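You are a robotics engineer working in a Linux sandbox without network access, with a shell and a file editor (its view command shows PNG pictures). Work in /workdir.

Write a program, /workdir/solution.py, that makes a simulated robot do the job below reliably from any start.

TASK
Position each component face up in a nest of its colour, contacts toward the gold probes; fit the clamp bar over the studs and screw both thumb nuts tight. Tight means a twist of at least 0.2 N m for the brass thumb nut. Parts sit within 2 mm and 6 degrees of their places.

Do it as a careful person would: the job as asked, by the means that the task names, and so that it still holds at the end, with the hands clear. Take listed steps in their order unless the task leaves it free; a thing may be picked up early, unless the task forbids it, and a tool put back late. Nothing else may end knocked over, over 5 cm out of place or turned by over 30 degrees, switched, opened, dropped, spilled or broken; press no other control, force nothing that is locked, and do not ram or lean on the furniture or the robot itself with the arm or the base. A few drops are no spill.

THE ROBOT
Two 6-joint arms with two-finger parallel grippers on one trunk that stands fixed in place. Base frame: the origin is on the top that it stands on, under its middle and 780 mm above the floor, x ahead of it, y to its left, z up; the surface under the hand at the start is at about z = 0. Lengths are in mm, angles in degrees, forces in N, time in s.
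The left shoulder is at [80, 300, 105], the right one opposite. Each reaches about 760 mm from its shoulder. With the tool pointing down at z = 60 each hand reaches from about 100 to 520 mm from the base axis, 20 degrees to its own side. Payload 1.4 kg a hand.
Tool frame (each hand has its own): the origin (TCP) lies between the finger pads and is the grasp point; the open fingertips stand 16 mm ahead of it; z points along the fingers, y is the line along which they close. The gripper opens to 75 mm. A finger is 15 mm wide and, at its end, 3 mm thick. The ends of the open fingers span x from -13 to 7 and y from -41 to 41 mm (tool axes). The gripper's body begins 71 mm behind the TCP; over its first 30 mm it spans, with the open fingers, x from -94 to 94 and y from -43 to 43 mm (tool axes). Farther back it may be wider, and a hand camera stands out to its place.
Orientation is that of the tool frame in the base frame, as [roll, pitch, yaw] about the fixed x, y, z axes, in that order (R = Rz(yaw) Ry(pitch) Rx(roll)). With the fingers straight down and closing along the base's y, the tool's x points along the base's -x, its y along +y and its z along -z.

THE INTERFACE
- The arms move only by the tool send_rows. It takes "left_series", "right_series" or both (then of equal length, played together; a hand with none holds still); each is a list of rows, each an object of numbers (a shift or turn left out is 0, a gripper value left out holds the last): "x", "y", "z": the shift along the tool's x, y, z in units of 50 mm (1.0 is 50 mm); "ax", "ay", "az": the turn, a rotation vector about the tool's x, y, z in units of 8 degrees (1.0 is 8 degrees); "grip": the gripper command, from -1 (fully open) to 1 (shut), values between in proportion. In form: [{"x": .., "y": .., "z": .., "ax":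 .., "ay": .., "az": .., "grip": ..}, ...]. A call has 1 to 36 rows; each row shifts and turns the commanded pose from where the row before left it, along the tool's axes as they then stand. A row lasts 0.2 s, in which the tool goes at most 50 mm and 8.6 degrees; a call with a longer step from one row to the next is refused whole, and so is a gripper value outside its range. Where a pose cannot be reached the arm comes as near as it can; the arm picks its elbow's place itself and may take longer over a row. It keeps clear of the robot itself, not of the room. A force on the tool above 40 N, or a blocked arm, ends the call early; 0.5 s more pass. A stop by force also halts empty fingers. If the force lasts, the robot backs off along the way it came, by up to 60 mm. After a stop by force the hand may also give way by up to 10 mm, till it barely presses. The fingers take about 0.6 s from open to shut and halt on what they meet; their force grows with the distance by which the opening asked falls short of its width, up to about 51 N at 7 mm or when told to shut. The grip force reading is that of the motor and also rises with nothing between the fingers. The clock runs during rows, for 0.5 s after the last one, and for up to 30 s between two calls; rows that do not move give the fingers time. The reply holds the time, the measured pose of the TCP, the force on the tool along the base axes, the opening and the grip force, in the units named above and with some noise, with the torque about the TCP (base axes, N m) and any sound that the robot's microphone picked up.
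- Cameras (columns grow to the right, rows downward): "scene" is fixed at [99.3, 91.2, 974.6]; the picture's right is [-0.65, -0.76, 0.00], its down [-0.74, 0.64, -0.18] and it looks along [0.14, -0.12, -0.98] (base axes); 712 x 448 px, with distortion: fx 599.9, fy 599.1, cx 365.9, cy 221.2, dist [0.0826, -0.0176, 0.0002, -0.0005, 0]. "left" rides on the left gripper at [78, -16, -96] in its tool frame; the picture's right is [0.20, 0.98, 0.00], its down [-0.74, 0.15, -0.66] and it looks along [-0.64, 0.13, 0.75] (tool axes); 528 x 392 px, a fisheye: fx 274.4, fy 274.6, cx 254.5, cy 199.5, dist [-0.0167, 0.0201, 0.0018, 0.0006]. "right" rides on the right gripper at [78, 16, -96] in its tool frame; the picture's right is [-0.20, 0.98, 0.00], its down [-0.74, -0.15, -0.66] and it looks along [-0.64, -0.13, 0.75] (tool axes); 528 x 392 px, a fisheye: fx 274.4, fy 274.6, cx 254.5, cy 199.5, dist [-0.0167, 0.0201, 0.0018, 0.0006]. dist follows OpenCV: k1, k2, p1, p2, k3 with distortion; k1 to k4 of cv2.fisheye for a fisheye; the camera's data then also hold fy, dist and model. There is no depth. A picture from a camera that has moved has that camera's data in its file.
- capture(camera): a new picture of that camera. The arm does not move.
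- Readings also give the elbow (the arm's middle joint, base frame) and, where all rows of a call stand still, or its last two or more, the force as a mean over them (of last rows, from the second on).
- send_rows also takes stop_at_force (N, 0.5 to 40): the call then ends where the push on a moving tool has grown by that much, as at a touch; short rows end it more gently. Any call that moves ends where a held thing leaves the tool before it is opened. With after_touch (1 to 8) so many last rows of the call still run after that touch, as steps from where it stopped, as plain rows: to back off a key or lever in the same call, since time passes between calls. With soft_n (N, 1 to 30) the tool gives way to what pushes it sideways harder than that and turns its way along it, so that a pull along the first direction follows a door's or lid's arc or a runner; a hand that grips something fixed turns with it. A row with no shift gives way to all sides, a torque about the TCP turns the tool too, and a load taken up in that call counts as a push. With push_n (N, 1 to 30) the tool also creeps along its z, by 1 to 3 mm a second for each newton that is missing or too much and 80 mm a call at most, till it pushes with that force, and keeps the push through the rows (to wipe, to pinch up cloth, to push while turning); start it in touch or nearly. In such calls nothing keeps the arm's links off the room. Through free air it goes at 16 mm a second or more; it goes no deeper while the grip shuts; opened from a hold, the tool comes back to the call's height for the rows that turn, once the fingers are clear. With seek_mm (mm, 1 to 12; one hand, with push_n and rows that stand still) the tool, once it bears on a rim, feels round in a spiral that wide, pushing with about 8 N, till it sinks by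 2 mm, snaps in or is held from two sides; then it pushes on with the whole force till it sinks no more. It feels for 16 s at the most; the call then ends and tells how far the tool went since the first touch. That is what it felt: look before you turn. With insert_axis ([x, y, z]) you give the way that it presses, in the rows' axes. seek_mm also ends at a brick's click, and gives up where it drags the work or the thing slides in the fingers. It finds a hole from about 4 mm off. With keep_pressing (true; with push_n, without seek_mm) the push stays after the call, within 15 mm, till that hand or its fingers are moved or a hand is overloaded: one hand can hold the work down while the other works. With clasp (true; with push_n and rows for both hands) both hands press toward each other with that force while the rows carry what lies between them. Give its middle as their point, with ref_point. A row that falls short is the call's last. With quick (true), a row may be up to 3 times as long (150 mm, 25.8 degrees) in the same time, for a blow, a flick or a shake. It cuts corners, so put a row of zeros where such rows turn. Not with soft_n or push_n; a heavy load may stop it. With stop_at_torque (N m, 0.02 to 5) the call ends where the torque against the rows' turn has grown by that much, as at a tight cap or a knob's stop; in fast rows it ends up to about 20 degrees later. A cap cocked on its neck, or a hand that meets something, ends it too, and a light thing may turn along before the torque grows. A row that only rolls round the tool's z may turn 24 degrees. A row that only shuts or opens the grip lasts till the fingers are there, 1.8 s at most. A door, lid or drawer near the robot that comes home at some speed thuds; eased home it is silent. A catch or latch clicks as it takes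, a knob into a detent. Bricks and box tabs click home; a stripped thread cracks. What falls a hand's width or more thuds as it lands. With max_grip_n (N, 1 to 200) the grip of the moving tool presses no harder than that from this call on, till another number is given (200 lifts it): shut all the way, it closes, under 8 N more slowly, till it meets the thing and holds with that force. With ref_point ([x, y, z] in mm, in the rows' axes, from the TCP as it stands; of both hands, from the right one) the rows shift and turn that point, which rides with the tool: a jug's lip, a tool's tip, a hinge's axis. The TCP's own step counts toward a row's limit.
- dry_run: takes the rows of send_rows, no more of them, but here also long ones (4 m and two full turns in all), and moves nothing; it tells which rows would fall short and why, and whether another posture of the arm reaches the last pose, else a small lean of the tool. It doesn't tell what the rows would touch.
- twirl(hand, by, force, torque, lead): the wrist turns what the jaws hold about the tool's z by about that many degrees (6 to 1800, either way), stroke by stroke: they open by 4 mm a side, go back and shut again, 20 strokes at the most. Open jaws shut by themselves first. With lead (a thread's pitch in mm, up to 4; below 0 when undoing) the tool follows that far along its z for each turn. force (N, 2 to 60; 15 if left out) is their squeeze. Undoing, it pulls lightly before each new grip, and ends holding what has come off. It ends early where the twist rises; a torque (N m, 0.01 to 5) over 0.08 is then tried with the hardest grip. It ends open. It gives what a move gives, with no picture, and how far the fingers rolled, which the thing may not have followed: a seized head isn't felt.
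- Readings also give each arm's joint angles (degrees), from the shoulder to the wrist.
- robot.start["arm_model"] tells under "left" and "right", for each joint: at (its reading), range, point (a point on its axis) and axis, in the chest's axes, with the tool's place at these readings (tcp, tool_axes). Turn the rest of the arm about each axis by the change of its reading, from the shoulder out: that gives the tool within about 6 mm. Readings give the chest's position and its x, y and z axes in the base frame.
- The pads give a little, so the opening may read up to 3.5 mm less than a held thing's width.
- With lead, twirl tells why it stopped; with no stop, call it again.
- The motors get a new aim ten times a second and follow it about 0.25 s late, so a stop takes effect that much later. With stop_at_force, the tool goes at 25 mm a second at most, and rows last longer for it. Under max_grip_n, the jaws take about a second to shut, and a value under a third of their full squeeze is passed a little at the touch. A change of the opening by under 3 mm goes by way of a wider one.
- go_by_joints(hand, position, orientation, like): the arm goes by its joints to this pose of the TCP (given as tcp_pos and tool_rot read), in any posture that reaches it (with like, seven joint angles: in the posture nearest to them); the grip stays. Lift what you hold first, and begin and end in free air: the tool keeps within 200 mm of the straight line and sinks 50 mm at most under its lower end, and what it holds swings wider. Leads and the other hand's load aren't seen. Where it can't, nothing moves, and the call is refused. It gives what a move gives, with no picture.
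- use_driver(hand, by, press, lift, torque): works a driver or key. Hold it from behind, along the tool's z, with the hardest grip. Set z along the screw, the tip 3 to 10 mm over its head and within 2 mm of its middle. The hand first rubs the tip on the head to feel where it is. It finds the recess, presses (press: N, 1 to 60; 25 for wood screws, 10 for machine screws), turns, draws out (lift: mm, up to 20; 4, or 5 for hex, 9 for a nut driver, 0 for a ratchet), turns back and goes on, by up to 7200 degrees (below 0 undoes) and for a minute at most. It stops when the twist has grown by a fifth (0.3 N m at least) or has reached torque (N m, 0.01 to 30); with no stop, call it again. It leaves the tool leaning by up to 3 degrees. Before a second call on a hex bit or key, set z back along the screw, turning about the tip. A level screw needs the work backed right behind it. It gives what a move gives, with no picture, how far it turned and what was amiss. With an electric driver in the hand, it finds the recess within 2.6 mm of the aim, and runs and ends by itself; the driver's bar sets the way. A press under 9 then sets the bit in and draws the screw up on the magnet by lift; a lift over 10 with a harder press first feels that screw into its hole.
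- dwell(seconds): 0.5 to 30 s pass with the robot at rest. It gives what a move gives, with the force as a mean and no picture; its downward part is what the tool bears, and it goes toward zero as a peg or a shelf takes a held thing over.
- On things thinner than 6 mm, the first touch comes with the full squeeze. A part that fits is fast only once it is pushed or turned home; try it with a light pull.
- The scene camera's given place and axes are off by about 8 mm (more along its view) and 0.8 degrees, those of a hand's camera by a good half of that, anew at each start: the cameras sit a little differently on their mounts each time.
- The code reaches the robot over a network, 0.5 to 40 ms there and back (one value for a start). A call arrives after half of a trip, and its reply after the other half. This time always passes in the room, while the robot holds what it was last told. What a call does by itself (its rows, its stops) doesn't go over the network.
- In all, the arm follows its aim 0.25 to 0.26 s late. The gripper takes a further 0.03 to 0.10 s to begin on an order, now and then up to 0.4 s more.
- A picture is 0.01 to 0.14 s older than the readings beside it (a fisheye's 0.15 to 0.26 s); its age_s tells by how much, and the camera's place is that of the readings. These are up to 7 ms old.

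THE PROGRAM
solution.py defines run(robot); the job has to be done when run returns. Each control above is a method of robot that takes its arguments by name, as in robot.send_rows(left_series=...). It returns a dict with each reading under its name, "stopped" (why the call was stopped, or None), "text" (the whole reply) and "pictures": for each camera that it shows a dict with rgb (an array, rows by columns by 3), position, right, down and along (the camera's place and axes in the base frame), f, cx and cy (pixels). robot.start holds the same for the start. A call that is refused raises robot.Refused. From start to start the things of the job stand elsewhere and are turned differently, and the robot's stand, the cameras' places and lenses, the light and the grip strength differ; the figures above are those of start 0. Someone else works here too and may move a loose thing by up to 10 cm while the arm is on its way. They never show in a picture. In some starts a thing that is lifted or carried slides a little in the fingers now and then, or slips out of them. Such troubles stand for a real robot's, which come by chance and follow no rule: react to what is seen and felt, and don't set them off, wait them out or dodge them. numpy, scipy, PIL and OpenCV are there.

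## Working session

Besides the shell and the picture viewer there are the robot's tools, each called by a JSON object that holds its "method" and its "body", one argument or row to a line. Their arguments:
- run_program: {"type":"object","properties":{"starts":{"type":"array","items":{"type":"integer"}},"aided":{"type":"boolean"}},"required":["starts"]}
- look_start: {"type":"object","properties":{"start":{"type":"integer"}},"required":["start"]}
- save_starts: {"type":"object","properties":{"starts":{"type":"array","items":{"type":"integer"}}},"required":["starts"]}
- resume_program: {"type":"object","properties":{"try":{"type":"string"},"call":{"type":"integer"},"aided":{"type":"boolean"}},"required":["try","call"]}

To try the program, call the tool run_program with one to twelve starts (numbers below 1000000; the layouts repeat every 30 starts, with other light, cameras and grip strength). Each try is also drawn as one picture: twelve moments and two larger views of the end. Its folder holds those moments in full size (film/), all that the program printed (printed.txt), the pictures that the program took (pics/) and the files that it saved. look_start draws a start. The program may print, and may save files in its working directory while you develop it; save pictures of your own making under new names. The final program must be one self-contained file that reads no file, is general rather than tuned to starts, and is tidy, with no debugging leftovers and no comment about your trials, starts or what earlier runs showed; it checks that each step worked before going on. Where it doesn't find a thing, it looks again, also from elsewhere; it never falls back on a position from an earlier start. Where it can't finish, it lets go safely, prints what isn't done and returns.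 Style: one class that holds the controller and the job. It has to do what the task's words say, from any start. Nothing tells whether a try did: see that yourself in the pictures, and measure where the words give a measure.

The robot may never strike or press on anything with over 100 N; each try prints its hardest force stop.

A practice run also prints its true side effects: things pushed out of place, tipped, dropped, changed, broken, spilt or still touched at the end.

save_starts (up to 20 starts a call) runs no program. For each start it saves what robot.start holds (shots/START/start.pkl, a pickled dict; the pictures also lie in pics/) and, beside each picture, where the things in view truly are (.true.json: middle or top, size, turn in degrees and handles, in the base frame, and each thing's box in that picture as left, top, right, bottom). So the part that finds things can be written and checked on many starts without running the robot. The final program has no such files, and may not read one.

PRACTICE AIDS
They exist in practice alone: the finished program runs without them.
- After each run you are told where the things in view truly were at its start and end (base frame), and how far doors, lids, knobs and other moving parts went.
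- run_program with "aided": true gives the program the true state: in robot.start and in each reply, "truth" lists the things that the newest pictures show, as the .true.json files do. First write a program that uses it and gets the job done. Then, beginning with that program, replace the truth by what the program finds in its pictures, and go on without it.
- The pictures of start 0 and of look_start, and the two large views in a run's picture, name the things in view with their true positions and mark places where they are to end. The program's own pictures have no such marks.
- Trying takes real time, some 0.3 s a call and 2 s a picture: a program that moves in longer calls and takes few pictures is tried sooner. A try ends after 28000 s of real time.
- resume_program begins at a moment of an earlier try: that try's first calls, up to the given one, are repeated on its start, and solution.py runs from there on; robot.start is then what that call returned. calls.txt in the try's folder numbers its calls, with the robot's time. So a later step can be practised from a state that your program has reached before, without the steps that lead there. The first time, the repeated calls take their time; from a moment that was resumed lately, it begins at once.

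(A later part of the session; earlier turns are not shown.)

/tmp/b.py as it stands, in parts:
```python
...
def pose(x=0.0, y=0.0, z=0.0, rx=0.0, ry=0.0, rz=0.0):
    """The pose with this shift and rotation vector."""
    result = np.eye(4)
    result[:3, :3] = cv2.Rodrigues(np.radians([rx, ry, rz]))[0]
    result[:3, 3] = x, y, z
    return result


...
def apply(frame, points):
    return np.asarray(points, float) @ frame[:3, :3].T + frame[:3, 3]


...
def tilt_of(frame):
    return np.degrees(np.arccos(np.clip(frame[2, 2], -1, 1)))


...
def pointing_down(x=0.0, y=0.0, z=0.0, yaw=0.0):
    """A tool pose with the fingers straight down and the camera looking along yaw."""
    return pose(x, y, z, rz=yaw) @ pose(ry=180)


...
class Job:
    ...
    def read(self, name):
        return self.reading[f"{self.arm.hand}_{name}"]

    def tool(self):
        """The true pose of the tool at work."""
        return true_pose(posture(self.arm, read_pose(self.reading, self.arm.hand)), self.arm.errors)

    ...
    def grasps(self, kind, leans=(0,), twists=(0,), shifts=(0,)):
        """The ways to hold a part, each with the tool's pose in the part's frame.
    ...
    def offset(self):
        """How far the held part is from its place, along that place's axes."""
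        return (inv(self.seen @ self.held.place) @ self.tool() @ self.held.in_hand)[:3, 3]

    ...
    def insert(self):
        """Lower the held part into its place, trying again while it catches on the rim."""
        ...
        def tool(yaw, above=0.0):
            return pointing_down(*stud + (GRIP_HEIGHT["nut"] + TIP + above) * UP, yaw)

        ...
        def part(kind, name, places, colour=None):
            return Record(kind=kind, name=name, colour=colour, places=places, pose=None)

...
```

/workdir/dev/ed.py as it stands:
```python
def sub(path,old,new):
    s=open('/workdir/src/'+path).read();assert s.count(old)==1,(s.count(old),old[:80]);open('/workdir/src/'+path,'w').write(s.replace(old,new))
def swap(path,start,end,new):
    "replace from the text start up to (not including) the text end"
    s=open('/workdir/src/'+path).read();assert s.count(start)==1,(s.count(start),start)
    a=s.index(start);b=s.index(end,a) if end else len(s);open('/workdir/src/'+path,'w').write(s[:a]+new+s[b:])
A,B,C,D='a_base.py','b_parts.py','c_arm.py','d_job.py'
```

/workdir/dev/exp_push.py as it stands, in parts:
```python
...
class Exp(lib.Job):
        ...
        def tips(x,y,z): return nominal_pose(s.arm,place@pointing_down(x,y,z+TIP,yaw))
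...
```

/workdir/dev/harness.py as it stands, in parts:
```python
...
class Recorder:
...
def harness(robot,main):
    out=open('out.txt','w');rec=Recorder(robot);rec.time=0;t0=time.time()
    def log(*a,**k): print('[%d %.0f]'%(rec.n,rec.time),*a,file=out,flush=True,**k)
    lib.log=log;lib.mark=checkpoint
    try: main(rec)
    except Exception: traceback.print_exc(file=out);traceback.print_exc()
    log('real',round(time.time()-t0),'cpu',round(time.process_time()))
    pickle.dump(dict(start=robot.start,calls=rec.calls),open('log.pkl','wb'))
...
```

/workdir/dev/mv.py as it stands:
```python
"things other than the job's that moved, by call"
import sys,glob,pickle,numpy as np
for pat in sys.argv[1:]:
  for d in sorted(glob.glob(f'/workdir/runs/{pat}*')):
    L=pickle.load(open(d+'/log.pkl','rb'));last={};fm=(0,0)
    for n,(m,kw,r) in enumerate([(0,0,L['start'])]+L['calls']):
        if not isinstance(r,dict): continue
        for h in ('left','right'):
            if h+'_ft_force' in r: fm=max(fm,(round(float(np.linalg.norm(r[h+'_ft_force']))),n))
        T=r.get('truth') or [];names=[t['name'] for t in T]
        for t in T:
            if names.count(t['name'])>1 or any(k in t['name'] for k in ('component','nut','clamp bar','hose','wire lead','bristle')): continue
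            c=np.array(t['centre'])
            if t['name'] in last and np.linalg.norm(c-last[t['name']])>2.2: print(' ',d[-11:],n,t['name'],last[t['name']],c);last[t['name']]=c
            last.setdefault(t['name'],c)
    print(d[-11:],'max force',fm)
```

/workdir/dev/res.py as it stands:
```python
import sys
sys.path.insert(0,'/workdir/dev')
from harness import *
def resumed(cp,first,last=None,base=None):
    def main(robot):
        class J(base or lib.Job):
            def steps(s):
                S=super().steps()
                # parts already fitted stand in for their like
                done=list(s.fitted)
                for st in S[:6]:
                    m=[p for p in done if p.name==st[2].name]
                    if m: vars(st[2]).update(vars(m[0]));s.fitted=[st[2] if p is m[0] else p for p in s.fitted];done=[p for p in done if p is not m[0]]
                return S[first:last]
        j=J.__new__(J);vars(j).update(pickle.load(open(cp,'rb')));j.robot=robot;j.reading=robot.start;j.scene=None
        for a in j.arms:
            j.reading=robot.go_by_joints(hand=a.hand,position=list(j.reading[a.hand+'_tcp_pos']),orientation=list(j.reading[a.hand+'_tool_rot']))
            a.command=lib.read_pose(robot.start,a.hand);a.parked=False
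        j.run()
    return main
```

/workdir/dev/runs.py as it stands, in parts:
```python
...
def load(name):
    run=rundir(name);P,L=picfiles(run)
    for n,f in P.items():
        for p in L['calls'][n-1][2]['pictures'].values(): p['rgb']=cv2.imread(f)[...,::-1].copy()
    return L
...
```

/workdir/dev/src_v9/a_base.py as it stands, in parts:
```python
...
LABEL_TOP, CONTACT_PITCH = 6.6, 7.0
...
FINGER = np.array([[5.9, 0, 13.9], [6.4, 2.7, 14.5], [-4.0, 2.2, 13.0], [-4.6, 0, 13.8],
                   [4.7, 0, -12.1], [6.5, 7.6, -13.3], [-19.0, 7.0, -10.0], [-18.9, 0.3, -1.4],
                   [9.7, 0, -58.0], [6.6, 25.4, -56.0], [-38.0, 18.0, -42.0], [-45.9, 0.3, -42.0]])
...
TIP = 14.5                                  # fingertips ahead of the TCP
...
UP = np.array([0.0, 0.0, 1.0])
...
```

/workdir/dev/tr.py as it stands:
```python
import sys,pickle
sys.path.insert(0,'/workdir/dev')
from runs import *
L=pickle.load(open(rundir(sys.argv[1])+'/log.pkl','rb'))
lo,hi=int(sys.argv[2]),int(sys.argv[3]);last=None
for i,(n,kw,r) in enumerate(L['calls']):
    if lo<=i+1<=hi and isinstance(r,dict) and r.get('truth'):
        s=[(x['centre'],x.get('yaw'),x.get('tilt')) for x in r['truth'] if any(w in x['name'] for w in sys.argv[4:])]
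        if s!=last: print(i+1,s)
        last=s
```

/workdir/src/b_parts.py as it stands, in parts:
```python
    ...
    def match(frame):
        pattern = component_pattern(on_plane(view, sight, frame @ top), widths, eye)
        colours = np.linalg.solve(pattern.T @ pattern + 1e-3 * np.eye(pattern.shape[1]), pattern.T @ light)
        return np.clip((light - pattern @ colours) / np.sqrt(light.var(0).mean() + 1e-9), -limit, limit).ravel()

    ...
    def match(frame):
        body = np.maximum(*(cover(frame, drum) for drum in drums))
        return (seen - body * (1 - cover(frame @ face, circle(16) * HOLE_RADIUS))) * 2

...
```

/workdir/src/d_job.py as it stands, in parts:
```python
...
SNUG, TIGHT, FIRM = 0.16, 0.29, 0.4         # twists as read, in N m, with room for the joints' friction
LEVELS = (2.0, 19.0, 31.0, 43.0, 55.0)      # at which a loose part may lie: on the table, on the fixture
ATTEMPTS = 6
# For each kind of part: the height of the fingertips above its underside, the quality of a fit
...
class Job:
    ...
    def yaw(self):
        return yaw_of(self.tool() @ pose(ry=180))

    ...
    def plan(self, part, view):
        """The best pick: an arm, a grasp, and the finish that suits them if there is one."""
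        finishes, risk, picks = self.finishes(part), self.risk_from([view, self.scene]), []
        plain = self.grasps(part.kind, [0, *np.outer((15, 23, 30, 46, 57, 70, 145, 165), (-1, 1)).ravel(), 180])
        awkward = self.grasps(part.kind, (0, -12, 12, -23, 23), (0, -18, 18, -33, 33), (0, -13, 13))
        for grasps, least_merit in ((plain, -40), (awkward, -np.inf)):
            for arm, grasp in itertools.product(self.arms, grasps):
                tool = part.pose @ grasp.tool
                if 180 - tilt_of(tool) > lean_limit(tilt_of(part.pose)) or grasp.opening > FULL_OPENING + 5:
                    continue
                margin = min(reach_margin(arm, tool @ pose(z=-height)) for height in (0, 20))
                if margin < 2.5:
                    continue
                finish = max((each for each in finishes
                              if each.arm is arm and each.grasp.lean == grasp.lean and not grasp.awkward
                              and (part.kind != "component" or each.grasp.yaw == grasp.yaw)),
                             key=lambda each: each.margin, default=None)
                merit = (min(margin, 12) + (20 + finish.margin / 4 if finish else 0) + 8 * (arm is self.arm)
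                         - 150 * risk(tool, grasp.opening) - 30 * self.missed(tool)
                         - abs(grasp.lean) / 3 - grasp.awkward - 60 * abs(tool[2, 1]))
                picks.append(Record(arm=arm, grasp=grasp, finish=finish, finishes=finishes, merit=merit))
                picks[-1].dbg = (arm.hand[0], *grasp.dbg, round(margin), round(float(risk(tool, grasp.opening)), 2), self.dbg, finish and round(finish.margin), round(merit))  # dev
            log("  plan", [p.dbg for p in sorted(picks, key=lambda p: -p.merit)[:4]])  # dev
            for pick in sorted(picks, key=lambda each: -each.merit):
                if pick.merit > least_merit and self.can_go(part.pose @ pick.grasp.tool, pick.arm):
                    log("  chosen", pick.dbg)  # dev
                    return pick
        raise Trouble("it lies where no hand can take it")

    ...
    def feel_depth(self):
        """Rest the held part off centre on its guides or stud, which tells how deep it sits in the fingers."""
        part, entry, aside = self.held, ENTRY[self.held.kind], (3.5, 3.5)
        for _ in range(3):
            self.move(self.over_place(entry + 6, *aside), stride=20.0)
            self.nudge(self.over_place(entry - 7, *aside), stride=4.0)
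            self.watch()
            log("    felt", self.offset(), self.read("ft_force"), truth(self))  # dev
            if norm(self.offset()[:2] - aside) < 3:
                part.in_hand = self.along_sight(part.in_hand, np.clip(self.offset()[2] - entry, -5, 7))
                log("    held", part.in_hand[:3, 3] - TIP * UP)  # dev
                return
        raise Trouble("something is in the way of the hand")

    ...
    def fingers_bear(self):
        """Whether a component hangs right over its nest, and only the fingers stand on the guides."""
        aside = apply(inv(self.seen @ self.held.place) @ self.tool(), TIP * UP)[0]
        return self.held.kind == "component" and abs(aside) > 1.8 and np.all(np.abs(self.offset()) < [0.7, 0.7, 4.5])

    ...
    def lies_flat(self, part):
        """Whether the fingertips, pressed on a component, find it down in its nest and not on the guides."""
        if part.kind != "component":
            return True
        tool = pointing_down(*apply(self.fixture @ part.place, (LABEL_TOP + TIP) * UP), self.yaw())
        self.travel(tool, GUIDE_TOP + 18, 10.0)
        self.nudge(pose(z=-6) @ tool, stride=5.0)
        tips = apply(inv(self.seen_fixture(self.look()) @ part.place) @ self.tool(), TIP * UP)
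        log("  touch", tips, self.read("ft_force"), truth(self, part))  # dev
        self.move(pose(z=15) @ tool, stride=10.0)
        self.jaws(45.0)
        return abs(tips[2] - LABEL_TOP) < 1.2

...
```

```bash
cd /workdir && W=220 dev/lg 035_start32 0 140 "cand\|settle\|SYNC\|fixture"; python3 dev/tr.py 035_start32 0 135 nut | sed 's/, (\[303.0, 85.0, 51.0\], 104.0, 0)//' | tr '\n' ' '; python3 dev/mv.py 035
```

```text
[7 734] scene [234.51 130.9    0.     0.     0.   152.16]
[7 734] bins [(array([276., 483.]), array([434., 586.])), (array([270., 612.]), array([439., 722.]))]
[7 734] CHECKPOINT s7
[7 734] FIT thumb nut
[7 734]   scene guesses [([541.0, 53.0], 0.03), ([642.0, 323.0], 0.55), ([254.0, 531.0], 0.49)]
[8 734] scene [234.51 130.9    0.     0.     0.   152.16]
[8 734] bins [(array([275., 481.]), array([434., 584.])), (array([271., 612.]), array([439., 722.]))]
[8 734]   scene guesses [([643.0, 324.0], 0.53), ([254.0, 531.0], 0.49)]
[12 738]   lookout [253.81 530.74   1.7 ] left
[21 738]   plan [('l', 60, np.int64(-145), 0, 0, 27, 0.34, (-2, 0.0), None, -80), ('l', 210, np.int64(145), 0, 0, 35, 0.43, (-3, 0.0), None, -93), ('l', 240, np.int64(145), 0, 0, 45, 0.46, (-2, 0.0), None, -98), ('l', 60
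[21 738]   plan [('l', 60, np.int64(-145), 0, 0, 27, 0.34, (-2, 0.0), None, -80), ('l', 210, np.int64(145), 0, 0, 35, 0.43, (-3, 0.0), None, -93), ('l', 240, np.int64(145), 0, 0, 45, 0.46, (-2, 0.0), None, -98), ('l', 60
[22 738]   chosen ('l', 60, np.int64(-145), 0, 0, 27, 0.34, (-2, 0.0), None, -80)
[27 750]   pick 1 [ 253.55  529.73   14.92 -178.21   19.75   -3.46] 0.96
[30 752]   pick 1 [253.14 529.51  17.17 178.49 -15.96   5.09] 0.96
[33 754]   pick 1 [254.26 528.51  17.39 178.51 -11.52   5.48] 0.96
[38 760]   width 25.2 51.7
[41 762]   spot [310. 225.   0.  -0.  -0. -90.]
[47 774]   blocked 0.0
[55 785]   lookout [310.05 224.83  17.04] left
[64 785]   plan [('l', 0, np.int64(70), 0, 0, 10, 0.0, (19, 0.0), None, -5), ('l', 180, np.int64(-70), 0, 0, 26, 0.24, (2, 0.0), None, -39), ('l', 180, np.int64(-57), 0, 0, 19, 0.63, (-8, 0.0), None, -94), ('r', 0, np.in
[65 785]   chosen ('l', 0, np.int64(70), 0, 0, 10, 0.0, (19, 0.0), None, -5)
[69 793]   pick 1 [305.46 229.5    9.12  64.55 -68.24  70.96] 0.93
[72 796]   pick 1 [305.66 227.57  11.93  67.09 -70.14  69.45] 0.95
[75 798]   pick 1 [305.47 225.64  13.83  67.5  -72.92  69.08] 0.97
[77 800]   width 24.1 52.1
[80 803]   spot [130.  75.   0.   0.   0. 150.]
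[84 815]   blocked 0.0
[92 827]   lookout [133.12  71.51   7.21] left
[101 827]   plan [('l', 330, 0, 0, 0, 30, 0.0, (16, 0.02), 18, 44), ('l', 0, 0, 0, 0, 30, 0.01, (12, 0.04), 18, 44), ('l', 300, 0, 0, 0, 30, 0.01, (17, 0.04), 18, 44), ('l', 270, 0, 0, 0, 30, 0.01, (26, 0.06), 18, 43)]
[102 827]   chosen ('l', 330, 0, 0, 0, 30, 0.0, (16, 0.02), 18, 44)
[106 834]   pick 1 [136.05  72.24  -1.44   0.65  -0.53 -30.1 ] 0.97
[109 837]   pick 1 [134.36  72.45   0.77  -0.82  -0.59 -27.87] 0.98
[112 839]   pick 1 [132.89  72.85   2.54   1.02   1.14 -25.42] 0.98
[117 844]   width 24.4 51.5
[121 849]    in hand [-0.32 -0.11 -1.19  0.07  1.55 -0.04] 0.922 0.922 24.4
[121 849]   AIM 0
[125 852]    in hand [ 0.47  0.18 -1.01 -0.16  1.46 -0.02] 0.921 0.921 24.4
[125 852]     felt [ 4.03  4.44 15.58] [0.7, -1.8, 9.6] T65/1
[125 852]     held [ 0.17 -0.12  7.42]
[128 855]    in hand [-0.47 -0.1   0.26 -0.08  1.52 -0.02] 0.923 0.923 24.4
[131 857]    in hand [-0.66 -0.07  0.38 -0.04  1.57 -0.04] 0.923 0.923 24.4
[136 862]    in hand [-0.86 -0.13  0.67  0.11  1.12 -0.07] 0.912 0.912 24.4
[136 862]     at [ 0.24 -0.03  6.31] [1.1, 1.3, 2.7] T57/0
[140 865]   gap 6.78 0.94 [ 0.12  0.12 39.93]
1 [([258.0, 519.0, 9.0], 114.0, 180)] 38 [([258.0, 521.0, 9.0], 115.0, 179)] 39 [([257.0, 518.0, 79.0], 115.0, 179)] 40 [([256.0, 519.0, 79.0], 115.0, 179)] 42 [([256.0, 517.0, 80.0], 115.0, 179)] 43 [([255.0, 517.0, 79.0], 115.0, 179)] 44 [([309.0, 206.0, 87.0], -172.0, 104)] 48 [([311.0, 206.0, 26.0], -172.0, 104)] 49 [([312.0, 205.0, 15.0], -172.0, 104)] 50 [([307.0, 209.0, 13.0], -180.0, 90)] 77 [([308.0, 209.0, 13.0], 180.0, 90)] 78 [([307.0, 209.0, 85.0], 180.0, 90)] 81 [([188.0, 113.0, 85.0], -76.0, 47)] 82 [([136.0, 65.0, 82.0], -131.0, 34)] 85 [([135.0, 64.0, 17.0], -132.0, 34)] 86 [([140.0,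 60.0, 11.0], -132.0, 31)] 87 [([135.0, 62.0, 9.0], -135.0, 0)] 117 [([135.0, 63.0, 9.0], -135.0, 0)] 118 [([136.0, 62.0, 77.0], -135.0, 0)] 119 [([168.0, 152.0, 80.0], -167.0, 0)] 122 [([174.0, 152.0, 71.0], -167.0, 0)] 123 [([173.0, 153.0, 65.0], -167.0, 1)] 126 [([167.0, 156.0, 70.0], -167.0, 1)] 129 [([168.0, 153.0, 73.0], -167.0, 0)] 132 [([167.0, 153.0, 72.0], -167.0, 1)] 133 [([166.0, 154.0, 69.0], -167.0, 1)] 134 [([167.0, 154.0, 57.0], -167.0, 0)] 035_start32 max force (10, 124)
```

```bash
cd /workdir/dev && python3 - <<'E'
from ed import *
sub(D,'ATTEMPTS = 6','ATTEMPTS = 8')
sub(D,'''        plain = self.grasps(part.kind, [0, *np.outer((15, 23, 30, 46, 57, 70, 145, 165), (-1, 1)).ravel(), 180])
''','''        leans = [side * lean for lean in (15, 23, 30, 46, 57, 70, 145, 165) for side in (-1, 1)]
        plain = self.grasps(part.kind, [0, *leans, 180])
''')
E
cd ..; cat > solution.py <<'E'
import sys
sys.path.insert(0,'/workdir/dev')
from res import *
def run(robot): harness(robot,resumed('/workdir/runs/034_start34/cp_s422.pkl',5))
E
```

```text
(no output)
```

{"method": "resume_program", "body": {
  "try": "034_start34",
  "call": 421,
  "aided": true
}}

```text
start 34: the program ran to its end; ended at 1329 s after 568 calls; force stops 0; side effects: none; picture: runs/036_start34/film.png
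truly, at the start (base frame, mm): test fixture middle [345.0, -103.0, 28.0], turned 92.0 degrees; red component middle [222.0, 182.0, 7.0], turned 116.0 degrees; blue component middle [214.0, 348.0, 3.0], turned -134.0 degrees; yellow component middle [361.0, 49.0, 3.0], turned 23.0 degrees; blue component middle [272.0, 140.0, 7.0], turned -102.0 degrees; yellow component middle [253.0, 257.0, 7.0], turned -146.0 degrees; red component middle [308.0, 40.0, 3.0], turned -100.0 degrees; clamp bar middle [390.0, 198.0, 9.0], turned -90.0 degrees; brass thumb nut middle [306.0, 261.0, 13.0], turned -65.0 degrees; brass thumb nut middle [343.0, 207.0, 13.0], turned 88.0 degrees; finished component middle [401.0, -325.0, 27.0], turned -90.0 degrees; finished component middle [358.0, -325.0, 27.0], turned -89.0 degrees; finished component middle [444.0, -324.0, 27.0], turned -90.0 degrees; finished component middle [401.0, -358.0, 27.0], turned -89.0 degrees; good bin middle [360.0, 360.0, 30.0], turned -88.0 degrees; finished component middle [444.0, -357.0, 27.0], turned -89.0 degrees
truly, at the end (base frame, mm): test fixture middle [345.0, -103.0, 28.0], turned 93.0 degrees; red component middle [321.0, -61.0, 29.0], turned 92.0 degrees; blue component middle [368.0, -102.0, 29.0], turned -87.0 degrees; yellow component middle [366.0, -60.0, 29.0], turned -87.0 degrees; blue component middle [324.0, -145.0, 29.0], turned 93.0 degrees; yellow component middle [323.0, -103.0, 29.0], turned 92.0 degrees; red component middle [369.0, -144.0, 29.0], turned -88.0 degrees; clamp bar middle [345.0, -103.0, 38.0], turned -87.0 degrees; brass thumb nut middle [342.0, -27.0, 51.0], turned 33.0 degrees; brass thumb nut middle [349.0, -179.0, 51.0], turned -28.0 degrees; hex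 key middle [225.0, -590.0, 3.0], turned -75.0 degrees; finished component middle [315.0, -391.0, 10.0], turned -89.0 degrees; upper front blister tray middle [337.0, -391.0, 26.0], turned -90.0 degrees; blister tray middle [337.0, -391.0, 9.0], turned -90.0 degrees; finished component middle [358.0, -391.0, 27.0], turned -88.0 degrees; reject bin middle [360.0, 490.0, 30.0], turned -90.0 degrees
truly, parts that move: first near bristle tuft turns from 0 (shut) to 50 (open) degrees: 0 at the start, -37.5 to 0.1 on the way, 0.1 at the end; first near bristle tips slides from 0 (shut) to 28 (open) mm: -0 at the start, -0 to -0 on the way, -0 at the end; first left bristle tuft turns from 0 (shut) to 50 (open) degrees: 0 at the start, -0.2 to 0 on the way, 0 at the end; first left bristle tips slides from 0 (shut) to 28 (open) mm: -0 at the start, -0 to -0 on the way, -0 at the end; second near bristle tuft turns from 0 (shut) to 50 (open) degrees: -0 at the start, -3.3 to 0.1 on the way, 0.1 at the end; second near bristle tips slides from 0 (shut) to 28 (open) mm: -0 at the start, -0 to 0.3 on the way, -0 at the end
seating a red component: it does not lie flat
seating a red component: it does not lie flat
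Done.
```

```bash
cd /workdir && dev/sm 036; W=170 dev/lg 036_start34 0 215 "cand\|settle\|SYNC\|fixture\|in hand\|  pick\|bins\|plan\|scene\|lookout\|held"; python3 dev/mv.py 036
```

```text
== 036_start34
S|
9 FIT red |r 0 0 0 0 15 0.07|A|58 !! it does not lie flat|S|
63 FIT red |r 0 -15 0 0 29 0.43|S|A|J|119 !! it does not lie flat|
123 FIT red |S|
140 FIT clamp bar|l 0 -12 0 13 8 0.31|S|S|spot 250 15|S|r 0 0 0 0 24 0.0|S|A|
217 FIT thumb nut|l 300 0 0 0 30 0.13|A|S|S|365 STOP 12 (right hand): the torque grew by the amount asked|twist [0.0 0.15 0.19 0.25 0.27 0.37 0.46 0.57]|
375 FIT thumb nut|l 210 23 0 0 12 0.04|S|S|spot 145 105|r 0 0 0 0 21 0.0|S|S|A|S|552 STOP 12 (right hand): the torque grew by the amount asked|twist [0.0 0.11 0.21 0.23 0.22 0.3 0.33 0.37 0.47 0.46]|real 896 cpu 64|
[9 534] CHECKPOINT s9
[9 534] FIT red component
[15 542]   chosen ('r', 0, 0, 0, 0, 15, 0.07, (17, 0.13), 19, 34)
[30 557]   width 23.0 22.1
[34 563]   AIM 0
[38 567]     felt [ 2.08  4.77 11.55] [-2.7, 1.9, 9.4] T41/1
[49 576]     at [ 0.01 -0.8  -4.  ] [-0.8, 0.2, 1.1] T32/1
[56 584]   touch [-4.78  0.3   9.22] [0.5, 1.5, 6.4] T31/8
[58 586] TROUBLE seating a red component it does not lie flat
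[63 594] FIT red component
[67 600]   check red component [-2.28  0.67 -0.06  2.18 -3.13  0.39] 0.92 T31/8
[72 602]   chosen ('r', 0, -15, 0, 0, 29, 0.43, (-3, 0.48), 20, -26)
[87 618]   width 23.0 21.1
[92 622]   AIM 0
[96 626]     felt [4.   4.18 6.75] [-0.5, 1.1, 6.8] T33/8
[107 636]     at [0.23 0.45 1.53] [0.4, 0.2, 3.3] T31/8
[107 636]   JIGGLE
[110 641]     at [-0.01  0.28  1.39] [0.5, 0.6, 4.3] T31/7
[117 648]   touch [-5.03 -1.03  8.74] [-2.0, -0.1, 3.1] T29/0
[119 651] TROUBLE seating a red component it does not lie flat
[123 658] FIT red component
[127 664]   check red component [ 0.08  0.48 -0.43  1.14 -1.49  0.77] 0.94 T29/0
[131 670]   touch [4.1  0.83 7.  ] [2.0, 1.2, 4.6] T29/0
[135 673]   check red component [ 0.66  0.14 -1.3  -0.84 -1.52 -0.69] 0.93 T29/0
[135 673] CHECKPOINT s135
[140 677]   check red component [-1.11 -1.04 -1.69  0.86  1.44 -0.94] 0.96 T29/0
[140 677]   check blue component [ 0.5  -0.37  0.42  0.83  0.56 -0.24] 0.94 T29/0
[140 677]   check blue component [-0.29 -0.08  0.03  0.94 -0.99  0.4 ] 0.91 T29/0
[140 677]   check yellow component [ 0.14 -0.48 -0.04  0.06  0.51 -0.9 ] 0.95 T29/0
[140 677]   check yellow component [-0.01 -0.07 -0.15  0.44 -1.19  0.72] 0.94 T29/0
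[140 677]   check red component [-0.07  0.14 -0.18  0.11 -1.2  -0.01] 0.94 T29/0
[140 677] CHECKPOINT s140
[140 677] FIT clamp bar
[147 690]   chosen ('l', 0, -12, 0, 13, 8, 0.31, (42, 0.96), None, -41)
[163 709]   width 39.6 57.9
[166 711]   spot [250.  15.   0.   0.   0.  15.]
[171 717]   blocked 0.0
[179 727]   chosen ('r', 0, 0, 0, 0, 24, 0.0, (26, 0.0), 16, 36)
[195 749]   width 39.6 57.6
[200 756]   AIM 0
[211 765]     at [ 0.46 -0.5  17.37] [0.2, -1.2, -1.9] T55/0
[212 766]     at [-0.38  0.33  7.49] [1.2, 1.6, -1.3] T45/0
[213 767]     at [-0.23 -0.57 -0.23] [-0.5, 0.4, 3.6] T38/0
036_start34 max force (10, 37)
```

```bash
cd /workdir && cat > dev/t50.py <<'E'
import glob,pickle,re,os,numpy as np
np.set_printoptions(precision=2,suppress=True,linewidth=200)
R={}
for d in sorted(glob.glob('/workdir/runs/03[13456]*')):
    L=pickle.load(open(d+'/log.pkl','rb'))['calls']
    for l in open(d+'/out.txt'):
        m=re.match(r'\[(\d+) \d+\] +(felt|touch|at) ',l)
        if m:
            n=int(m[1])
            if L[n-1][0]!='capture': continue
            h=L[n-1][1]['camera'];r=L[n-2][2]
            R.setdefault(m[2],[]).append((round(float(np.hypot(*r[h+'_ft_torque'][:2])),2),os.path.basename(d),l.strip()))
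for k,v in R.items():
    v.sort();print(k,len(v),np.percentile([a[0] for a in v],[50,90,95,99]))
    for a in v[-(14 if k=='felt' else 6):]: print('  ',*a)
E
python3 dev/t50.py
```

```text
felt 162 [0.08 0.16 0.38 1.2 ]
   0.17 031_start10 [531 498]     felt [2.89 4.93 2.58] [-2.2, 0.8, 7.3] T32/1
   0.17 034_start32 [272 287]     felt [5.1  3.61 5.12] [-0.7, -0.4, 9.0] T32/0
   0.2 031_start10 [477 440]     felt [3.87 2.75 2.19] [-3.0, 0.9, 6.6] T32/1
   0.2 034_start32 [62 72]     felt [4.14 3.54 3.19] [2.2, -2.2, 7.3] T32/1
   0.36 034_start34 [596 720]     felt [-4.59  3.28  5.09] [-3.6, 0.4, 2.5] T35/1
   0.38 034_start34 [461 567]     felt [-4.59  3.24  6.8 ] [-3.4, -0.2, 3.7] T36/1
   0.39 034_start34 [600 724]     felt [-4.61  3.02  6.21] [-3.2, 0.1, 2.7] T36/1
   0.55 034_start34 [457 563]     felt [-5.03  2.95  4.97] [-3.6, 0.6, 3.4] T34/1
   0.78 034_start34 [592 716]     felt [-4.85  2.72  4.39] [-2.9, 1.3, 6.1] T34/1
   0.84 034_start34 [453 560]     felt [-5.43  2.84  5.22] [-4.6, 1.7, 6.3] T35/1
   1.13 036_start34 [38 567]     felt [ 2.08  4.77 11.55] [-2.7, 1.9, 9.4] T41/1
   1.2 034_start34 [714 854]     felt [-1.61  6.07 12.4 ] [-5.2, 2.9, 8.4] T38/2
   1.2 034_start34 [718 858]     felt [-1.77  5.97 10.78] [-4.7, 2.6, 9.4] T37/2
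   1.28 034_start34 [710 850]     felt [ 0.4   5.79 12.62] [-5.0, 2.0, 10.1] T38/2
at 205 [0.06 0.13 0.21 0.3 ]
   0.28 034_start48 [554 589]     at [-0.01 -0.2   6.35] [-0.3, 0.3, 2.0] T57/0
   0.29 034_start38 [542 596]     at [ 0.09 -0.65  6.42] [-1.6, 0.5, 0.4] T57/0
   0.29 036_start34 [449 1127]     at [ 0.04 -0.07  6.35] [0.2, 1.2, 2.3] T57/0
   0.3 034_start38 [744 911]     at [-0.32 -0.07  6.3 ] [0.6, -2.6, 0.9] T57/0
   0.35 031_start10 [689 651]     at [-0.07 -0.06  6.72] [-0.9, -0.3, 3.7] T58/0
   0.36 035_start32 [136 862]     at [ 0.24 -0.03  6.31] [1.1, 1.3, 2.7] T57/0
touch 110 [0.06 0.1  0.13 0.21]
   0.13 034_start38 [334 370]   touch [ 0.36 -0.41  6.54] [0.3, -1.4, 4.5] T29/0
   0.14 031_start10 [549 515]   touch [ 0.4  -1.61  6.26] [-0.4, 0.1, 7.1] T29/0
   0.16 031_start10 [413 356]   touch [-0.88  0.04  5.96] [0.0, 0.7, 6.7] T29/0
   0.19 036_start34 [56 584]   touch [-4.78  0.3   9.22] [0.5, 1.5, 6.4] T31/8
   0.21 031_start10 [331 262]   touch [-0.21 -0.25  6.11] [0.7, -0.1, 6.6] T29/0
   0.22 036_start34 [117 648]   touch [-5.03 -1.03  8.74] [-2.0, -0.1, 3.1] T29/0
```

```bash
cd /workdir/dev && cat > e43.py <<'E'
from ed import *
sub(D,'''            if norm(self.offset()[:2] - aside) < 3:
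''','''            if norm(self.read("ft_torque")[:2]) > BODY_TOUCH:
                break
            if norm(self.offset()[:2] - aside) < 3:
''')
sub(D,'''LEVELS = (2.0,''','''BODY_TOUCH = 0.5                            # a tilting torque, in N m, that no touch at the fingertips gives
LEVELS = (2.0,''')
sub(D,'''        tool = pointing_down(*apply(self.fixture @ part.place, (LABEL_TOP + TIP) * UP), self.yaw())
''','''        tool = pose(*apply(self.fixture @ part.place, LABEL_TOP * UP) - apply(self.tool(), TIP * UP)) @ self.tool()
''')
sub(D,'''@ self.tool(), TIP * UP)
        log("  touch", tips, self''','''@ self.tool(), FINGER)
        log("  touch", tips[:4].mean(0)[:2], tips[:, 2].min().round(2), round(180 - tilt_of(tool)), self''')
sub(D,'''abs(tips[2] - LABEL_TOP) < 1.2''','''abs(tips[:, 2].min() - LABEL_TOP) < 1.2''')
E
python3 e43.py; cat > leaned.py <<'E'
import sys
sys.path.insert(0,'/workdir/dev')
from harness import *
class Exp(lib.Job):
    "practice hook: upright finishes count as having failed once"
    def missed(s,tool):
        return super().missed(tool)+(sys._getframe(1).f_code.co_name=='finishes' and lib.tilt_of(tool)>175)
def run(robot): harness(robot,lambda r:Exp(r).run())
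E
cp leaned.py ../solution.py
```

```text
(no output)
```

{"method": "run_program", "body": {
  "starts": [64,33,37,42],
  "aided": true
}}

```text
start 64: the program ran to its end; ended at 1337 s after 1028 calls; force stops 0; side effects: none; picture: runs/037_start64/film.png
truly, at the start (base frame, mm): test fixture middle [345.0, -103.0, 28.0], turned 92.0 degrees; red component middle [222.0, 182.0, 7.0], turned 116.0 degrees; blue component middle [214.0, 348.0, 3.0], turned -134.0 degrees; yellow component middle [361.0, 49.0, 3.0], turned 23.0 degrees; blue component middle [272.0, 140.0, 7.0], turned -102.0 degrees; yellow component middle [253.0, 257.0, 7.0], turned -146.0 degrees; red component middle [308.0, 40.0, 3.0], turned -100.0 degrees; clamp bar middle [390.0, 198.0, 9.0], turned -90.0 degrees; brass thumb nut middle [306.0, 261.0, 13.0], turned -65.0 degrees; brass thumb nut middle [343.0, 207.0, 13.0], turned 88.0 degrees; finished component middle [401.0, -325.0, 27.0], turned -90.0 degrees; finished component middle [358.0, -325.0, 27.0], turned -89.0 degrees; finished component middle [444.0, -324.0, 27.0], turned -90.0 degrees; finished component middle [401.0, -358.0, 27.0], turned -89.0 degrees; good bin middle [360.0, 360.0, 30.0], turned -88.0 degrees; finished component middle [444.0, -357.0, 27.0], turned -89.0 degrees
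truly, at the end (base frame, mm): test fixture middle [345.0, -103.0, 28.0], turned 92.0 degrees; red component middle [321.0, -61.0, 29.0], turned 92.0 degrees; blue component middle [325.0, -145.0, 29.0], turned 92.0 degrees; yellow component middle [366.0, -60.0, 29.0], turned -88.0 degrees; blue component middle [368.0, -102.0, 29.0], turned -88.0 degrees; yellow component middle [323.0, -104.0, 29.0], turned 92.0 degrees; red component middle [370.0, -144.0, 29.0], turned -88.0 degrees; clamp bar middle [346.0, -103.0, 38.0], turned 92.0 degrees; brass thumb nut middle [342.0, -27.0, 51.0], turned 126.0 degrees; brass thumb nut middle [349.0, -179.0, 51.0], turned 0.0 degrees; hex key middle [225.0, -590.0, 3.0], turned -75.0 degrees; finished component middle [315.0, -391.0, 10.0], turned -89.0 degrees; upper front blister tray middle [337.0, -391.0, 26.0], turned -90.0 degrees; blister tray middle [337.0, -391.0, 9.0], turned -90.0 degrees; reject bin middle [360.0, 490.0, 30.0], turned -90.0 degrees; finished component middle [358.0, -391.0, 27.0], turned -88.0 degrees
truly, parts that move: second near bristle tuft turns from 0 (shut) to 50 (open) degrees: -0 at the start, -0 to -0 on the way, -0 at the end; first near bristle tuft turns from 0 (shut) to 50 (open) degrees: 0 at the start, 0 to 0 on the way, 0 at the end; first near bristle tips slides from 0 (shut) to 28 (open) mm: -0 at the start, -0 to -0 on the way, -0 at the end; first left bristle tuft turns from 0 (shut) to 50 (open) degrees: 0 at the start, 0 to 0 on the way, 0 at the end; first left bristle tips slides from 0 (shut) to 28 (open) mm: -0 at the start, -0 to -0 on the way, -0 at the end; second near bristle tips slides from 0 (shut) to 28 (open) mm: -0 at the start, -0 to -0 on the way,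 -0 at the end
seating a red component: it is no longer where it was seen
Done.

start 33: the program ran to its end; ended at 1299 s after 1102 calls; force stops 0; side effects: none; picture: runs/037_start33/film.png
truly, at the start (base frame, mm): test fixture middle [220.0, 100.0, 28.0], turned 0.0 degrees; red component middle [162.0, 288.0, 7.0], turned -66.0 degrees; blue component middle [197.0, 468.0, 3.0], turned -108.0 degrees; yellow component middle [200.0, 359.0, 7.0], turned -122.0 degrees; blue component middle [240.0, 273.0, 7.0], turned 49.0 degrees; yellow component middle [288.0, 263.0, 7.0], turned 106.0 degrees; red component middle [245.0, 316.0, 7.0], turned -84.0 degrees; clamp bar middle [340.0, 348.0, 9.0], turned -90.0 degrees; brass thumb nut middle [216.0, 189.0, 9.0], turned -174.0 degrees; brass thumb nut middle [348.0, 209.0, 9.0], turned -35.0 degrees; air hose middle [389.0, -333.0, 82.0]; finished component middle [394.0, -306.0, 27.0], turned -91.0 degrees; finished component middle [351.0, -307.0, 27.0], turned -90.0 degrees; finished component middle [351.0, -274.0, 27.0], turned -91.0 degrees; finished component middle [394.0, -240.0, 27.0], turned -88.0 degrees; raw component middle [418.0, 237.0, 7.0], turned -83.0 degrees
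truly, at the end (base frame, mm): test fixture middle [220.0, 100.0, 28.0], turned 0.0 degrees; red component middle [263.0, 123.0, 29.0], turned 0.0 degrees; blue component middle [179.0, 123.0, 29.0], turned 0.0 degrees; yellow component middle [262.0, 78.0, 29.0], turned -180.0 degrees; blue component middle [221.0, 78.0, 29.0], turned -180.0 degrees; yellow component middle [220.0, 123.0, 29.0], turned 0.0 degrees; red component middle [178.0, 78.0, 29.0], turned -180.0 degrees; clamp bar middle [220.0, 100.0, 38.0], turned -180.0 degrees; brass thumb nut middle [144.0, 100.0, 51.0], turned 165.0 degrees; brass thumb nut middle [296.0, 101.0, 51.0], turned 121.0 degrees; hex key middle [175.0, -440.0, 3.0], turned -75.0 degrees; pliers middle [167.0, -631.0, 8.0], turned -86.0 degrees; parts mat middle [250.0, 348.0, 2.0], turned -90.0 degrees; good bin middle [310.0, 510.0, 30.0], turned -88.0 degrees; pressure knob middle [300.0, -630.0, 112.0], turned to 200.0 degrees (shut 0.0, open 280.0); reject bin middle [310.0, 640.0, 30.0], turned -90.0 degrees
truly, parts that move: first near bristle tuft turns from 0 (shut) to 50 (open) degrees: 0 at the start, -16.8 to 1.4 on the way, -0 at the end; first near bristle tips slides from 0 (shut) to 28 (open) mm: -0 at the start, -0 to -0 on the way, -0 at the end; first left bristle tuft turns from 0 (shut) to 50 (open) degrees: 0 at the start, -0.8 to 0.1 on the way, 0.1 at the end; pressure knob turns from 0 (shut) to 280 (open) degrees: 200 at the start, 200 to 200 on the way, 200 at the end; second near bristle tuft turns from 0 (shut) to 50 (open) degrees: -0 at the start, -2.2 to 0.1 on the way, 0.1 at the end; second near bristle tips slides from 0 (shut) to 28 (open) mm: -0 at the start, -0 to -0 on the way, -0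 at the end; parts scale tare button slides from 0 (shut) to 2 (open) mm: -0 at the start, -0 to -0 on the way, -0 at the end; first left bristle tips slides from 0 (shut) to 28 (open) mm: -0 at the start, -0 to -0 on the way, -0 at the end
seating a red component: it does not go into its place
tightening a thumb nut: the hand did not get to it
Done.

start 37: the program ran to its end; ended at 1336 s after 1131 calls; force stops 0; side effects: none; picture: runs/037_start37/film.png
truly, at the start (base frame, mm): test fixture middle [228.0, -89.0, 28.0], turned 126.0 degrees; red component middle [207.0, 50.0, 7.0], turned -148.0 degrees; blue component middle [187.0, 221.0, 7.0], turned -54.0 degrees; yellow component middle [170.0, 276.0, 3.0], turned -33.0 degrees; blue component middle [284.0, 76.0, 7.0], turned -63.0 degrees; yellow component middle [293.0, 196.0, 7.0], turned -14.0 degrees; red component middle [220.0, 148.0, 7.0], turned 122.0 degrees; clamp bar middle [340.0, 148.0, 9.0], turned -90.0 degrees; brass thumb nut middle [435.0, 102.0, 9.0], turned 167.0 degrees; brass thumb nut middle [289.0, 143.0, 13.0], turned -24.0 degrees; finished component middle [308.0, -375.0, 27.0], turned -89.0 degrees; second near bristle tuft middle [414.0, -238.0, 115.0], turned to -0.0 degrees (shut 0.0, open 50.0); second near bristle tips middle [414.0, -238.0, 147.0], slid to -0.0 (shut 0.0, open 28.0); finished component middle [351.0, -375.0, 27.0], turned -90.0 degrees; parts scale tare button middle [464.0, 345.0, 19.0], slid to -0.0 (shut 0.0, open 2.0); good bin middle [310.0, 310.0, 30.0], turned -88.0 degrees
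truly, at the end (base frame, mm): test fixture middle [228.0, -89.0, 28.0], turned 126.0 degrees; red component middle [185.0, -69.0, 29.0], turned 127.0 degrees; blue component middle [246.0, -76.0, 29.0], turned -54.0 degrees; yellow component middle [221.0, -42.0, 29.0], turned -54.0 degrees; blue component middle [235.0, -136.0, 29.0], turned 126.0 degrees; yellow component middle [210.0, -102.0, 29.0], turned 126.0 degrees; red component middle [271.0, -110.0, 29.0], turned -54.0 degrees; clamp bar middle [228.0, -90.0, 38.0], turned -54.0 degrees; brass thumb nut middle [273.0, -150.0, 51.0], turned 178.0 degrees; brass thumb nut middle [183.0, -28.0, 51.0], turned 97.0 degrees; finished component middle [265.0, -441.0, 10.0], turned -89.0 degrees; upper front blister tray middle [287.0, -441.0, 26.0], turned -90.0 degrees; blister tray middle [287.0, -441.0, 9.0], turned -90.0 degrees; hex key middle [175.0, -640.0, 3.0], turned -75.0 degrees; finished component middle [308.0, -441.0, 27.0], turned -88.0 degrees; reject bin middle [310.0, 440.0, 30.0], turned -90.0 degrees
truly, parts that move: second near bristle tuft turns from 0 (shut) to 50 (open) degrees: -0 at the start, -0 to -0 on the way, -0 at the end; second near bristle tips slides from 0 (shut) to 28 (open) mm: -0 at the start, -0 to -0 on the way, -0 at the end; parts scale tare button slides from 0 (shut) to 2 (open) mm: -0 at the start, -0 to -0 on the way, -0 at the end; first near bristle tuft turns from 0 (shut) to 50 (open) degrees: 0 at the start, 0 to 0 on the way, 0 at the end; first near bristle tips slides from 0 (shut) to 28 (open) mm: -0 at the start, -0 to -0 on the way, -0 at the end; first left bristle tuft turns from 0 (shut) to 50 (open) degrees: 0 at the start, 0 to 0 on the way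, 0 at the end; first left bristle tips slides from 0 (shut) to 28 (open) mm: -0 at the start, -0 to -0 on the way, -0 at the end
seating a blue component: it does not lie flat
seating a blue component: it is not in the fingers
seating a blue component: it is not in the fingers
seating a yellow component: the hand did not get to it
fitting the clamp bar: the hand did not get to it
fitting the clamp bar: there is no room to put it down
Done.

start 42: the program ran to its end; ended at 1229 s after 1152 calls; force stops 1, the hardest at 40 N; side effects: none; picture: runs/037_start42/film.png
truly, at the start (base frame, mm): test fixture middle [291.0, 98.0, 28.0], turned 156.0 degrees; red component middle [218.0, 403.0, 6.0], turned 176.0 degrees; blue component middle [270.0, 356.0, 7.0], turned -161.0 degrees; yellow component middle [246.0, 247.0, 7.0], turned -57.0 degrees; blue component middle [339.0, 368.0, 7.0], turned 52.0 degrees; yellow component middle [254.0, 447.0, 3.0], turned 91.0 degrees; red component middle [270.0, 298.0, 7.0], turned 122.0 degrees; clamp bar middle [390.0, 298.0, 9.0], turned -90.0 degrees; brass thumb nut middle [474.0, 260.0, 9.0], turned 75.0 degrees; brass thumb nut middle [327.0, 264.0, 13.0], turned -90.0 degrees; finished component middle [401.0, -324.0, 27.0], turned -91.0 degrees; air hose middle [439.0, -383.0, 82.0]; finished component middle [401.0, -258.0, 27.0], turned -89.0 degrees; finished component middle [358.0, -291.0, 27.0], turned -88.0 degrees; finished component middle [444.0, -290.0, 27.0], turned -88.0 degrees; finished component middle [401.0, -357.0, 27.0], turned -90.0 degrees
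truly, at the end (base frame, mm): test fixture middle [291.0, 98.0, 28.0], turned 156.0 degrees; red component middle [338.0, 101.0, 29.0], turned -24.0 degrees; blue component middle [320.0, 60.0, 29.0], turned 156.0 degrees; yellow component middle [281.0, 77.0, 29.0], turned 157.0 degrees; blue component middle [300.0, 118.0, 29.0], turned -24.0 degrees; yellow component middle [261.0, 135.0, 29.0], turned -24.0 degrees; red component middle [243.0, 95.0, 29.0], turned 156.0 degrees; clamp bar middle [291.0, 98.0, 38.0], turned 156.0 degrees; brass thumb nut middle [221.0, 129.0, 51.0], turned 22.0 degrees; brass thumb nut middle [360.0, 67.0, 51.0], turned 98.0 degrees; hex key middle [225.0, -490.0, 3.0], turned -75.0 degrees; pliers middle [217.0, -681.0, 8.0], turned -86.0 degrees; good bin middle [361.0, 444.0, 30.0], turned -87.0 degrees; reject bin middle [360.0, 590.0, 30.0], turned -90.0 degrees; parts mat middle [300.0, 298.0, 2.0], turned -90.0 degrees; finished component middle [315.0, -291.0, 10.0], turned -89.0 degrees
truly, parts that move: first near bristle tuft turns from 0 (shut) to 50 (open) degrees: 0 at the start, 0 to 0 on the way, 0 at the end; first near bristle tips slides from 0 (shut) to 28 (open) mm: -0 at the start, -0 to -0 on the way, -0 at the end; first left bristle tuft turns from 0 (shut) to 50 (open) degrees: 0 at the start, 0 to 0 on the way, 0 at the end; parts scale tare button slides from 0 (shut) to 2 (open) mm: -0 at the start, -0 to -0 on the way, -0 at the end; first left bristle tips slides from 0 (shut) to 28 (open) mm: -0 at the start, -0 to -0 on the way, -0 at the end; gauge button slides from 0 (shut) to 4 (open) mm: -0 at the start, -0 to -0 on the way, -0 at the end
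seating a yellow component: it is no longer where it was seen
tightening a thumb nut: it is not in the fingers
tightening a thumb nut: it is no longer where it was seen
Done.
```

```bash
cd /workdir && dev/sm 037 | sed 's/S|//g; s/twist[^|]*|//; s/STOP [0-9]* ([a-z]* hand): the torque grew by the amount asked/T/'; python3 dev/mv.py 037; grep -h " touch" runs/037*/out.txt | awk '{$1=$2=$3="";print}' | sed 's/\[[^]]*\] T/T/' | tr -s ' ' | tr '\n' ';'
```

```text
== 037_start33

5 FIT red |l 0 0 0 0 32 0.13|spot 265 0|l 0 -15 0 0 41 0.0|A|
116 FIT blue |l 180 15 0 0 27 0.34|A|
168 FIT blue |l 90 0 0 0 13 0.24|spot 325 30|l 0 -15 0 0 9 0.06|A|J|J|A|J|
277 FIT yellow |l 180 -15 0 0 38 0.17|A|J|J|A|J|J|
358 FIT yellow |l 0 -15 0 0 28 0.09|A|J|
414 FIT red |l 0 0 0 0 25 0.02|spot 265 15|l 180 -15 0 0 25 0.0|A|J|J|A|J|J|A|J|J|A|J|J|560 !! it does not go into its place|spot 265 0|
574 FIT red |r 0 -15 0 0 41 0.0|A|J|
662 FIT clamp bar|l 0 -15 0 0 28 0.49|A|
707 FIT thumb nut|l 0 -15 0 0 31 0.0|A|879 T|
890 FIT thumb nut|l 210 15 0 0 6 0.11|921 STOP None [left hand out of reach approached as far as the arm can: row 1 (row 1: joint 6 at its end (1 is at the shoulder); short by 3.0 mm and 1.0 degrees)]|921 !! the hand did not get to it|
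926 FIT thumb nut|l 30 15 0 0 34 0.2|A|1083 T|real 1826 cpu 109|
== 037_start37

5 FIT red |l 0 15 0 0 33 0.01|A|
93 FIT blue |l 180 15 0 0 26 0.14|A|J|147 !! it does not lie flat|
151 FIT blue |157 STOP None [left hand out of reach approached as far as the arm can: row 3 (row 3: joint 4 at its end (1 is at the shoulder); short by 3.0 mm and 2.0 degrees)]|160 STOP None [left hand out of reach approached as far as the arm can: row 1 (row 1: joint 4 at its end (1 is at the shoulder); short by 9.0 mm and 4.0 degrees)]|l 0 -15 0 0 9 0.39|184 !! it is not in the fingers|
188 FIT blue |194 STOP None [left hand out of reach approached as far as the arm can: row 3 (row 3: joint 4 at its end (1 is at the shoulder); short by 3.0 mm and 1.0 degrees)]|197 STOP None [left hand out of reach approached as far as the arm can: row 1 (row 1: joint 4 at its end (1 is at the shoulder); short by 5.0 mm and 2.0 degrees)]|r 180 -15 0 0 39 0.35|253 STOP 3 (right hand): the held thing left the tool|257 !! it is not in the fingers|
260 FIT blue |r 180 -15 0 0 31 0.38|A|
329 FIT blue |l 0 -15 0 0 28 0.05|A|
384 FIT yellow |l 0 -15 0 0 17 0.47|A|J|
443 FIT yellow |l 0 -12 -33 0 22 0.05|503 STOP None ["left hand out of reach approached as far as the arm can: row 1 (row 1: the arm would meet the robots body; short by 15.0 mm and 1.0 degrees)"]|503 !! the hand did not get to it|
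508 FIT yellow |l 0 -12 -33 -13 24 0.02|spot 190 120|l 0 -15 0 0 40 0.0|A|
636 FIT red |l 0 -15 0 0 36 0.02|A|
698 FIT clamp bar|r 0 -15 0 0 8 0.29|715 !! the hand did not get to it|
720 FIT clamp bar|l 180 -12 0 0 34 0.38|741 !! there is no room to put it down|spot 235 135|
756 FIT clamp bar|l 0 -15 0 0 40 0.0|A|
797 FIT thumb nut|l 90 -15 0 0 12 0.06|A|952 T|
965 FIT thumb nut|l 240 -15 0 0 24 0.16|A|1115 T|real 1775 cpu 135|
== 037_start42

5 FIT red |l 180 -15 0 0 33 0.09|A|J|J|A|J|J|A|J|J|
135 FIT blue |l 0 -15 0 0 29 0.1|A|
190 FIT blue |l 90 12 18 0 9 0.29|spot 175 30|223 STOP 1 (left hand): the force on the tool passed its limit at 40 N (the readings are from after the stop)|l 180 -15 0 0 41 0.0|A|J|
280 FIT yellow |l 180 -23 0 0 36 0.28|300 !! it is no longer where it was seen|
304 FIT yellow |l 0 23 0 -13 5 0.34|spot 130 135|l 0 15 0 0 25 0.0|A|
400 FIT yellow |l 0 -15 0 0 33 0.03|A|
452 FIT red |l 180 0 0 0 32 0.05|spot 175 15|l 0 15 0 0 31 0.0|A|
540 FIT clamp bar|l 0 -15 0 0 23 0.36|A|
584 FIT thumb nut|l 270 -15 0 0 32 0.06|633 STOP 6 (left hand): the held thing left the tool|637 !! it is not in the fingers|
640 FIT thumb nut|l 180 -70 0 0 11 0.44|spot 265 240|l 180 -30 0 0 20 0.02|spot 190 15|l 30 -15 0 0 36 0.0|A|933 T|
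944 FIT thumb nut|l 60 -15 0 0 29 0.32|972 !! it is no longer where it was seen|
977 FIT thumb nut|l 210 -15 0 0 20 0.28|A|1136 T|real 1654 cpu 111|
== 037_start64

5 FIT red |r 0 -15 0 0 29 0.06|70 !! it is no longer where it was seen|
75 FIT red |r 0 -15 0 0 28 0.09|A|J|J|A|J|J|A|J|
177 FIT yellow |l 90 -15 0 0 35 0.02|spot 220 -45|l 180 -15 0 0 38 0.01|A|J|
265 FIT yellow |r 0 -15 0 0 20 0.13|A|J|J|A|J|J|A|J|
369 FIT blue |l 270 0 0 0 29 0.02|spot 250 0|r 0 -15 0 0 42 0.0|A|J|J|A|
475 FIT blue |l 90 0 0 0 30 0.01|spot 250 45|r 180 -15 0 0 21 0.01|A|
558 FIT red |l 180 -15 0 0 34 0.0|A|J|J|
623 FIT clamp bar|l 0 -15 0 0 7 0.37|A|
668 FIT thumb nut|l 90 -15 0 0 25 0.0|A|820 T|
833 FIT thumb nut|l 240 0 0 0 25 0.09|spot 235 -45|r 150 -15 0 0 28 0.0|A|1008 T|real 1748 cpu 91|
  037_start33 967 wire offcut [446. -24.  82.] [436.   3.  82.]
037_start33 max force (16, 195)
037_start37 max force (9, 1007)
  037_start42 402 good bin [360. 460.  30.] [361. 444.  30.]
037_start42 max force (9, 377)
037_start64 max force (8, 892)
 [-1.59 1.36] 6.26 15 T29/0; [ 1.91 -0.62] 7.25 15 T29/0; [-1.21 2.1 ] 6.21 15 T29/0; [ 1.29 -1.83] 6.08 16 T29/0; [-0.39 2.64] 6.23 14 T29/0; [ 1.44 -1.04] 6.76 15 T29/0; [-1.07 -0.82] 7.55 15 T29/0; [0.37 2.47] 7.92 15 T29/0; [-4.82 -1.53] 10.59 0 T29/0; [-2.85 -1.91] 8.99 0 T29/0; [ 0.33 -1.03] 3.59 0 T29/1; [ 1.29 -0.04] 6.42 15 T29/0; [-2.51 -0.98] 6.42 15 T29/0; [-2. 2.41] 6.32 15 T29/0; [-0.76 -0.33] 6.47 15 T29/0; [-2.37 2.24] 6.63 15 T29/0; [ 2.04 -2.61] 6.44 15 T29/0; [-1.95 1.24] 6.54 15 T29/0; [ 2.16 -1.48] 6.46 14 T29/0; [-0.87 -0.42] 7.59 15 T29/0; [-2.79 0.88] 6.42 15 T29/0; [-2.45 1.25] 7.55 15 T29/0; [-1.14 0.82] 6.78 14 T29/0; [ 1.48 -0.52] 6.39 15 T29/0; [-1.75 1.57] 6.37 14 T29/0; [-2.39 1.43] 6.61 15 T29/0; [ 1.03 -2.62] 6.79 15 T29/0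; [ 0.53 -1.1 ] 6.01 15 T29/0;
```

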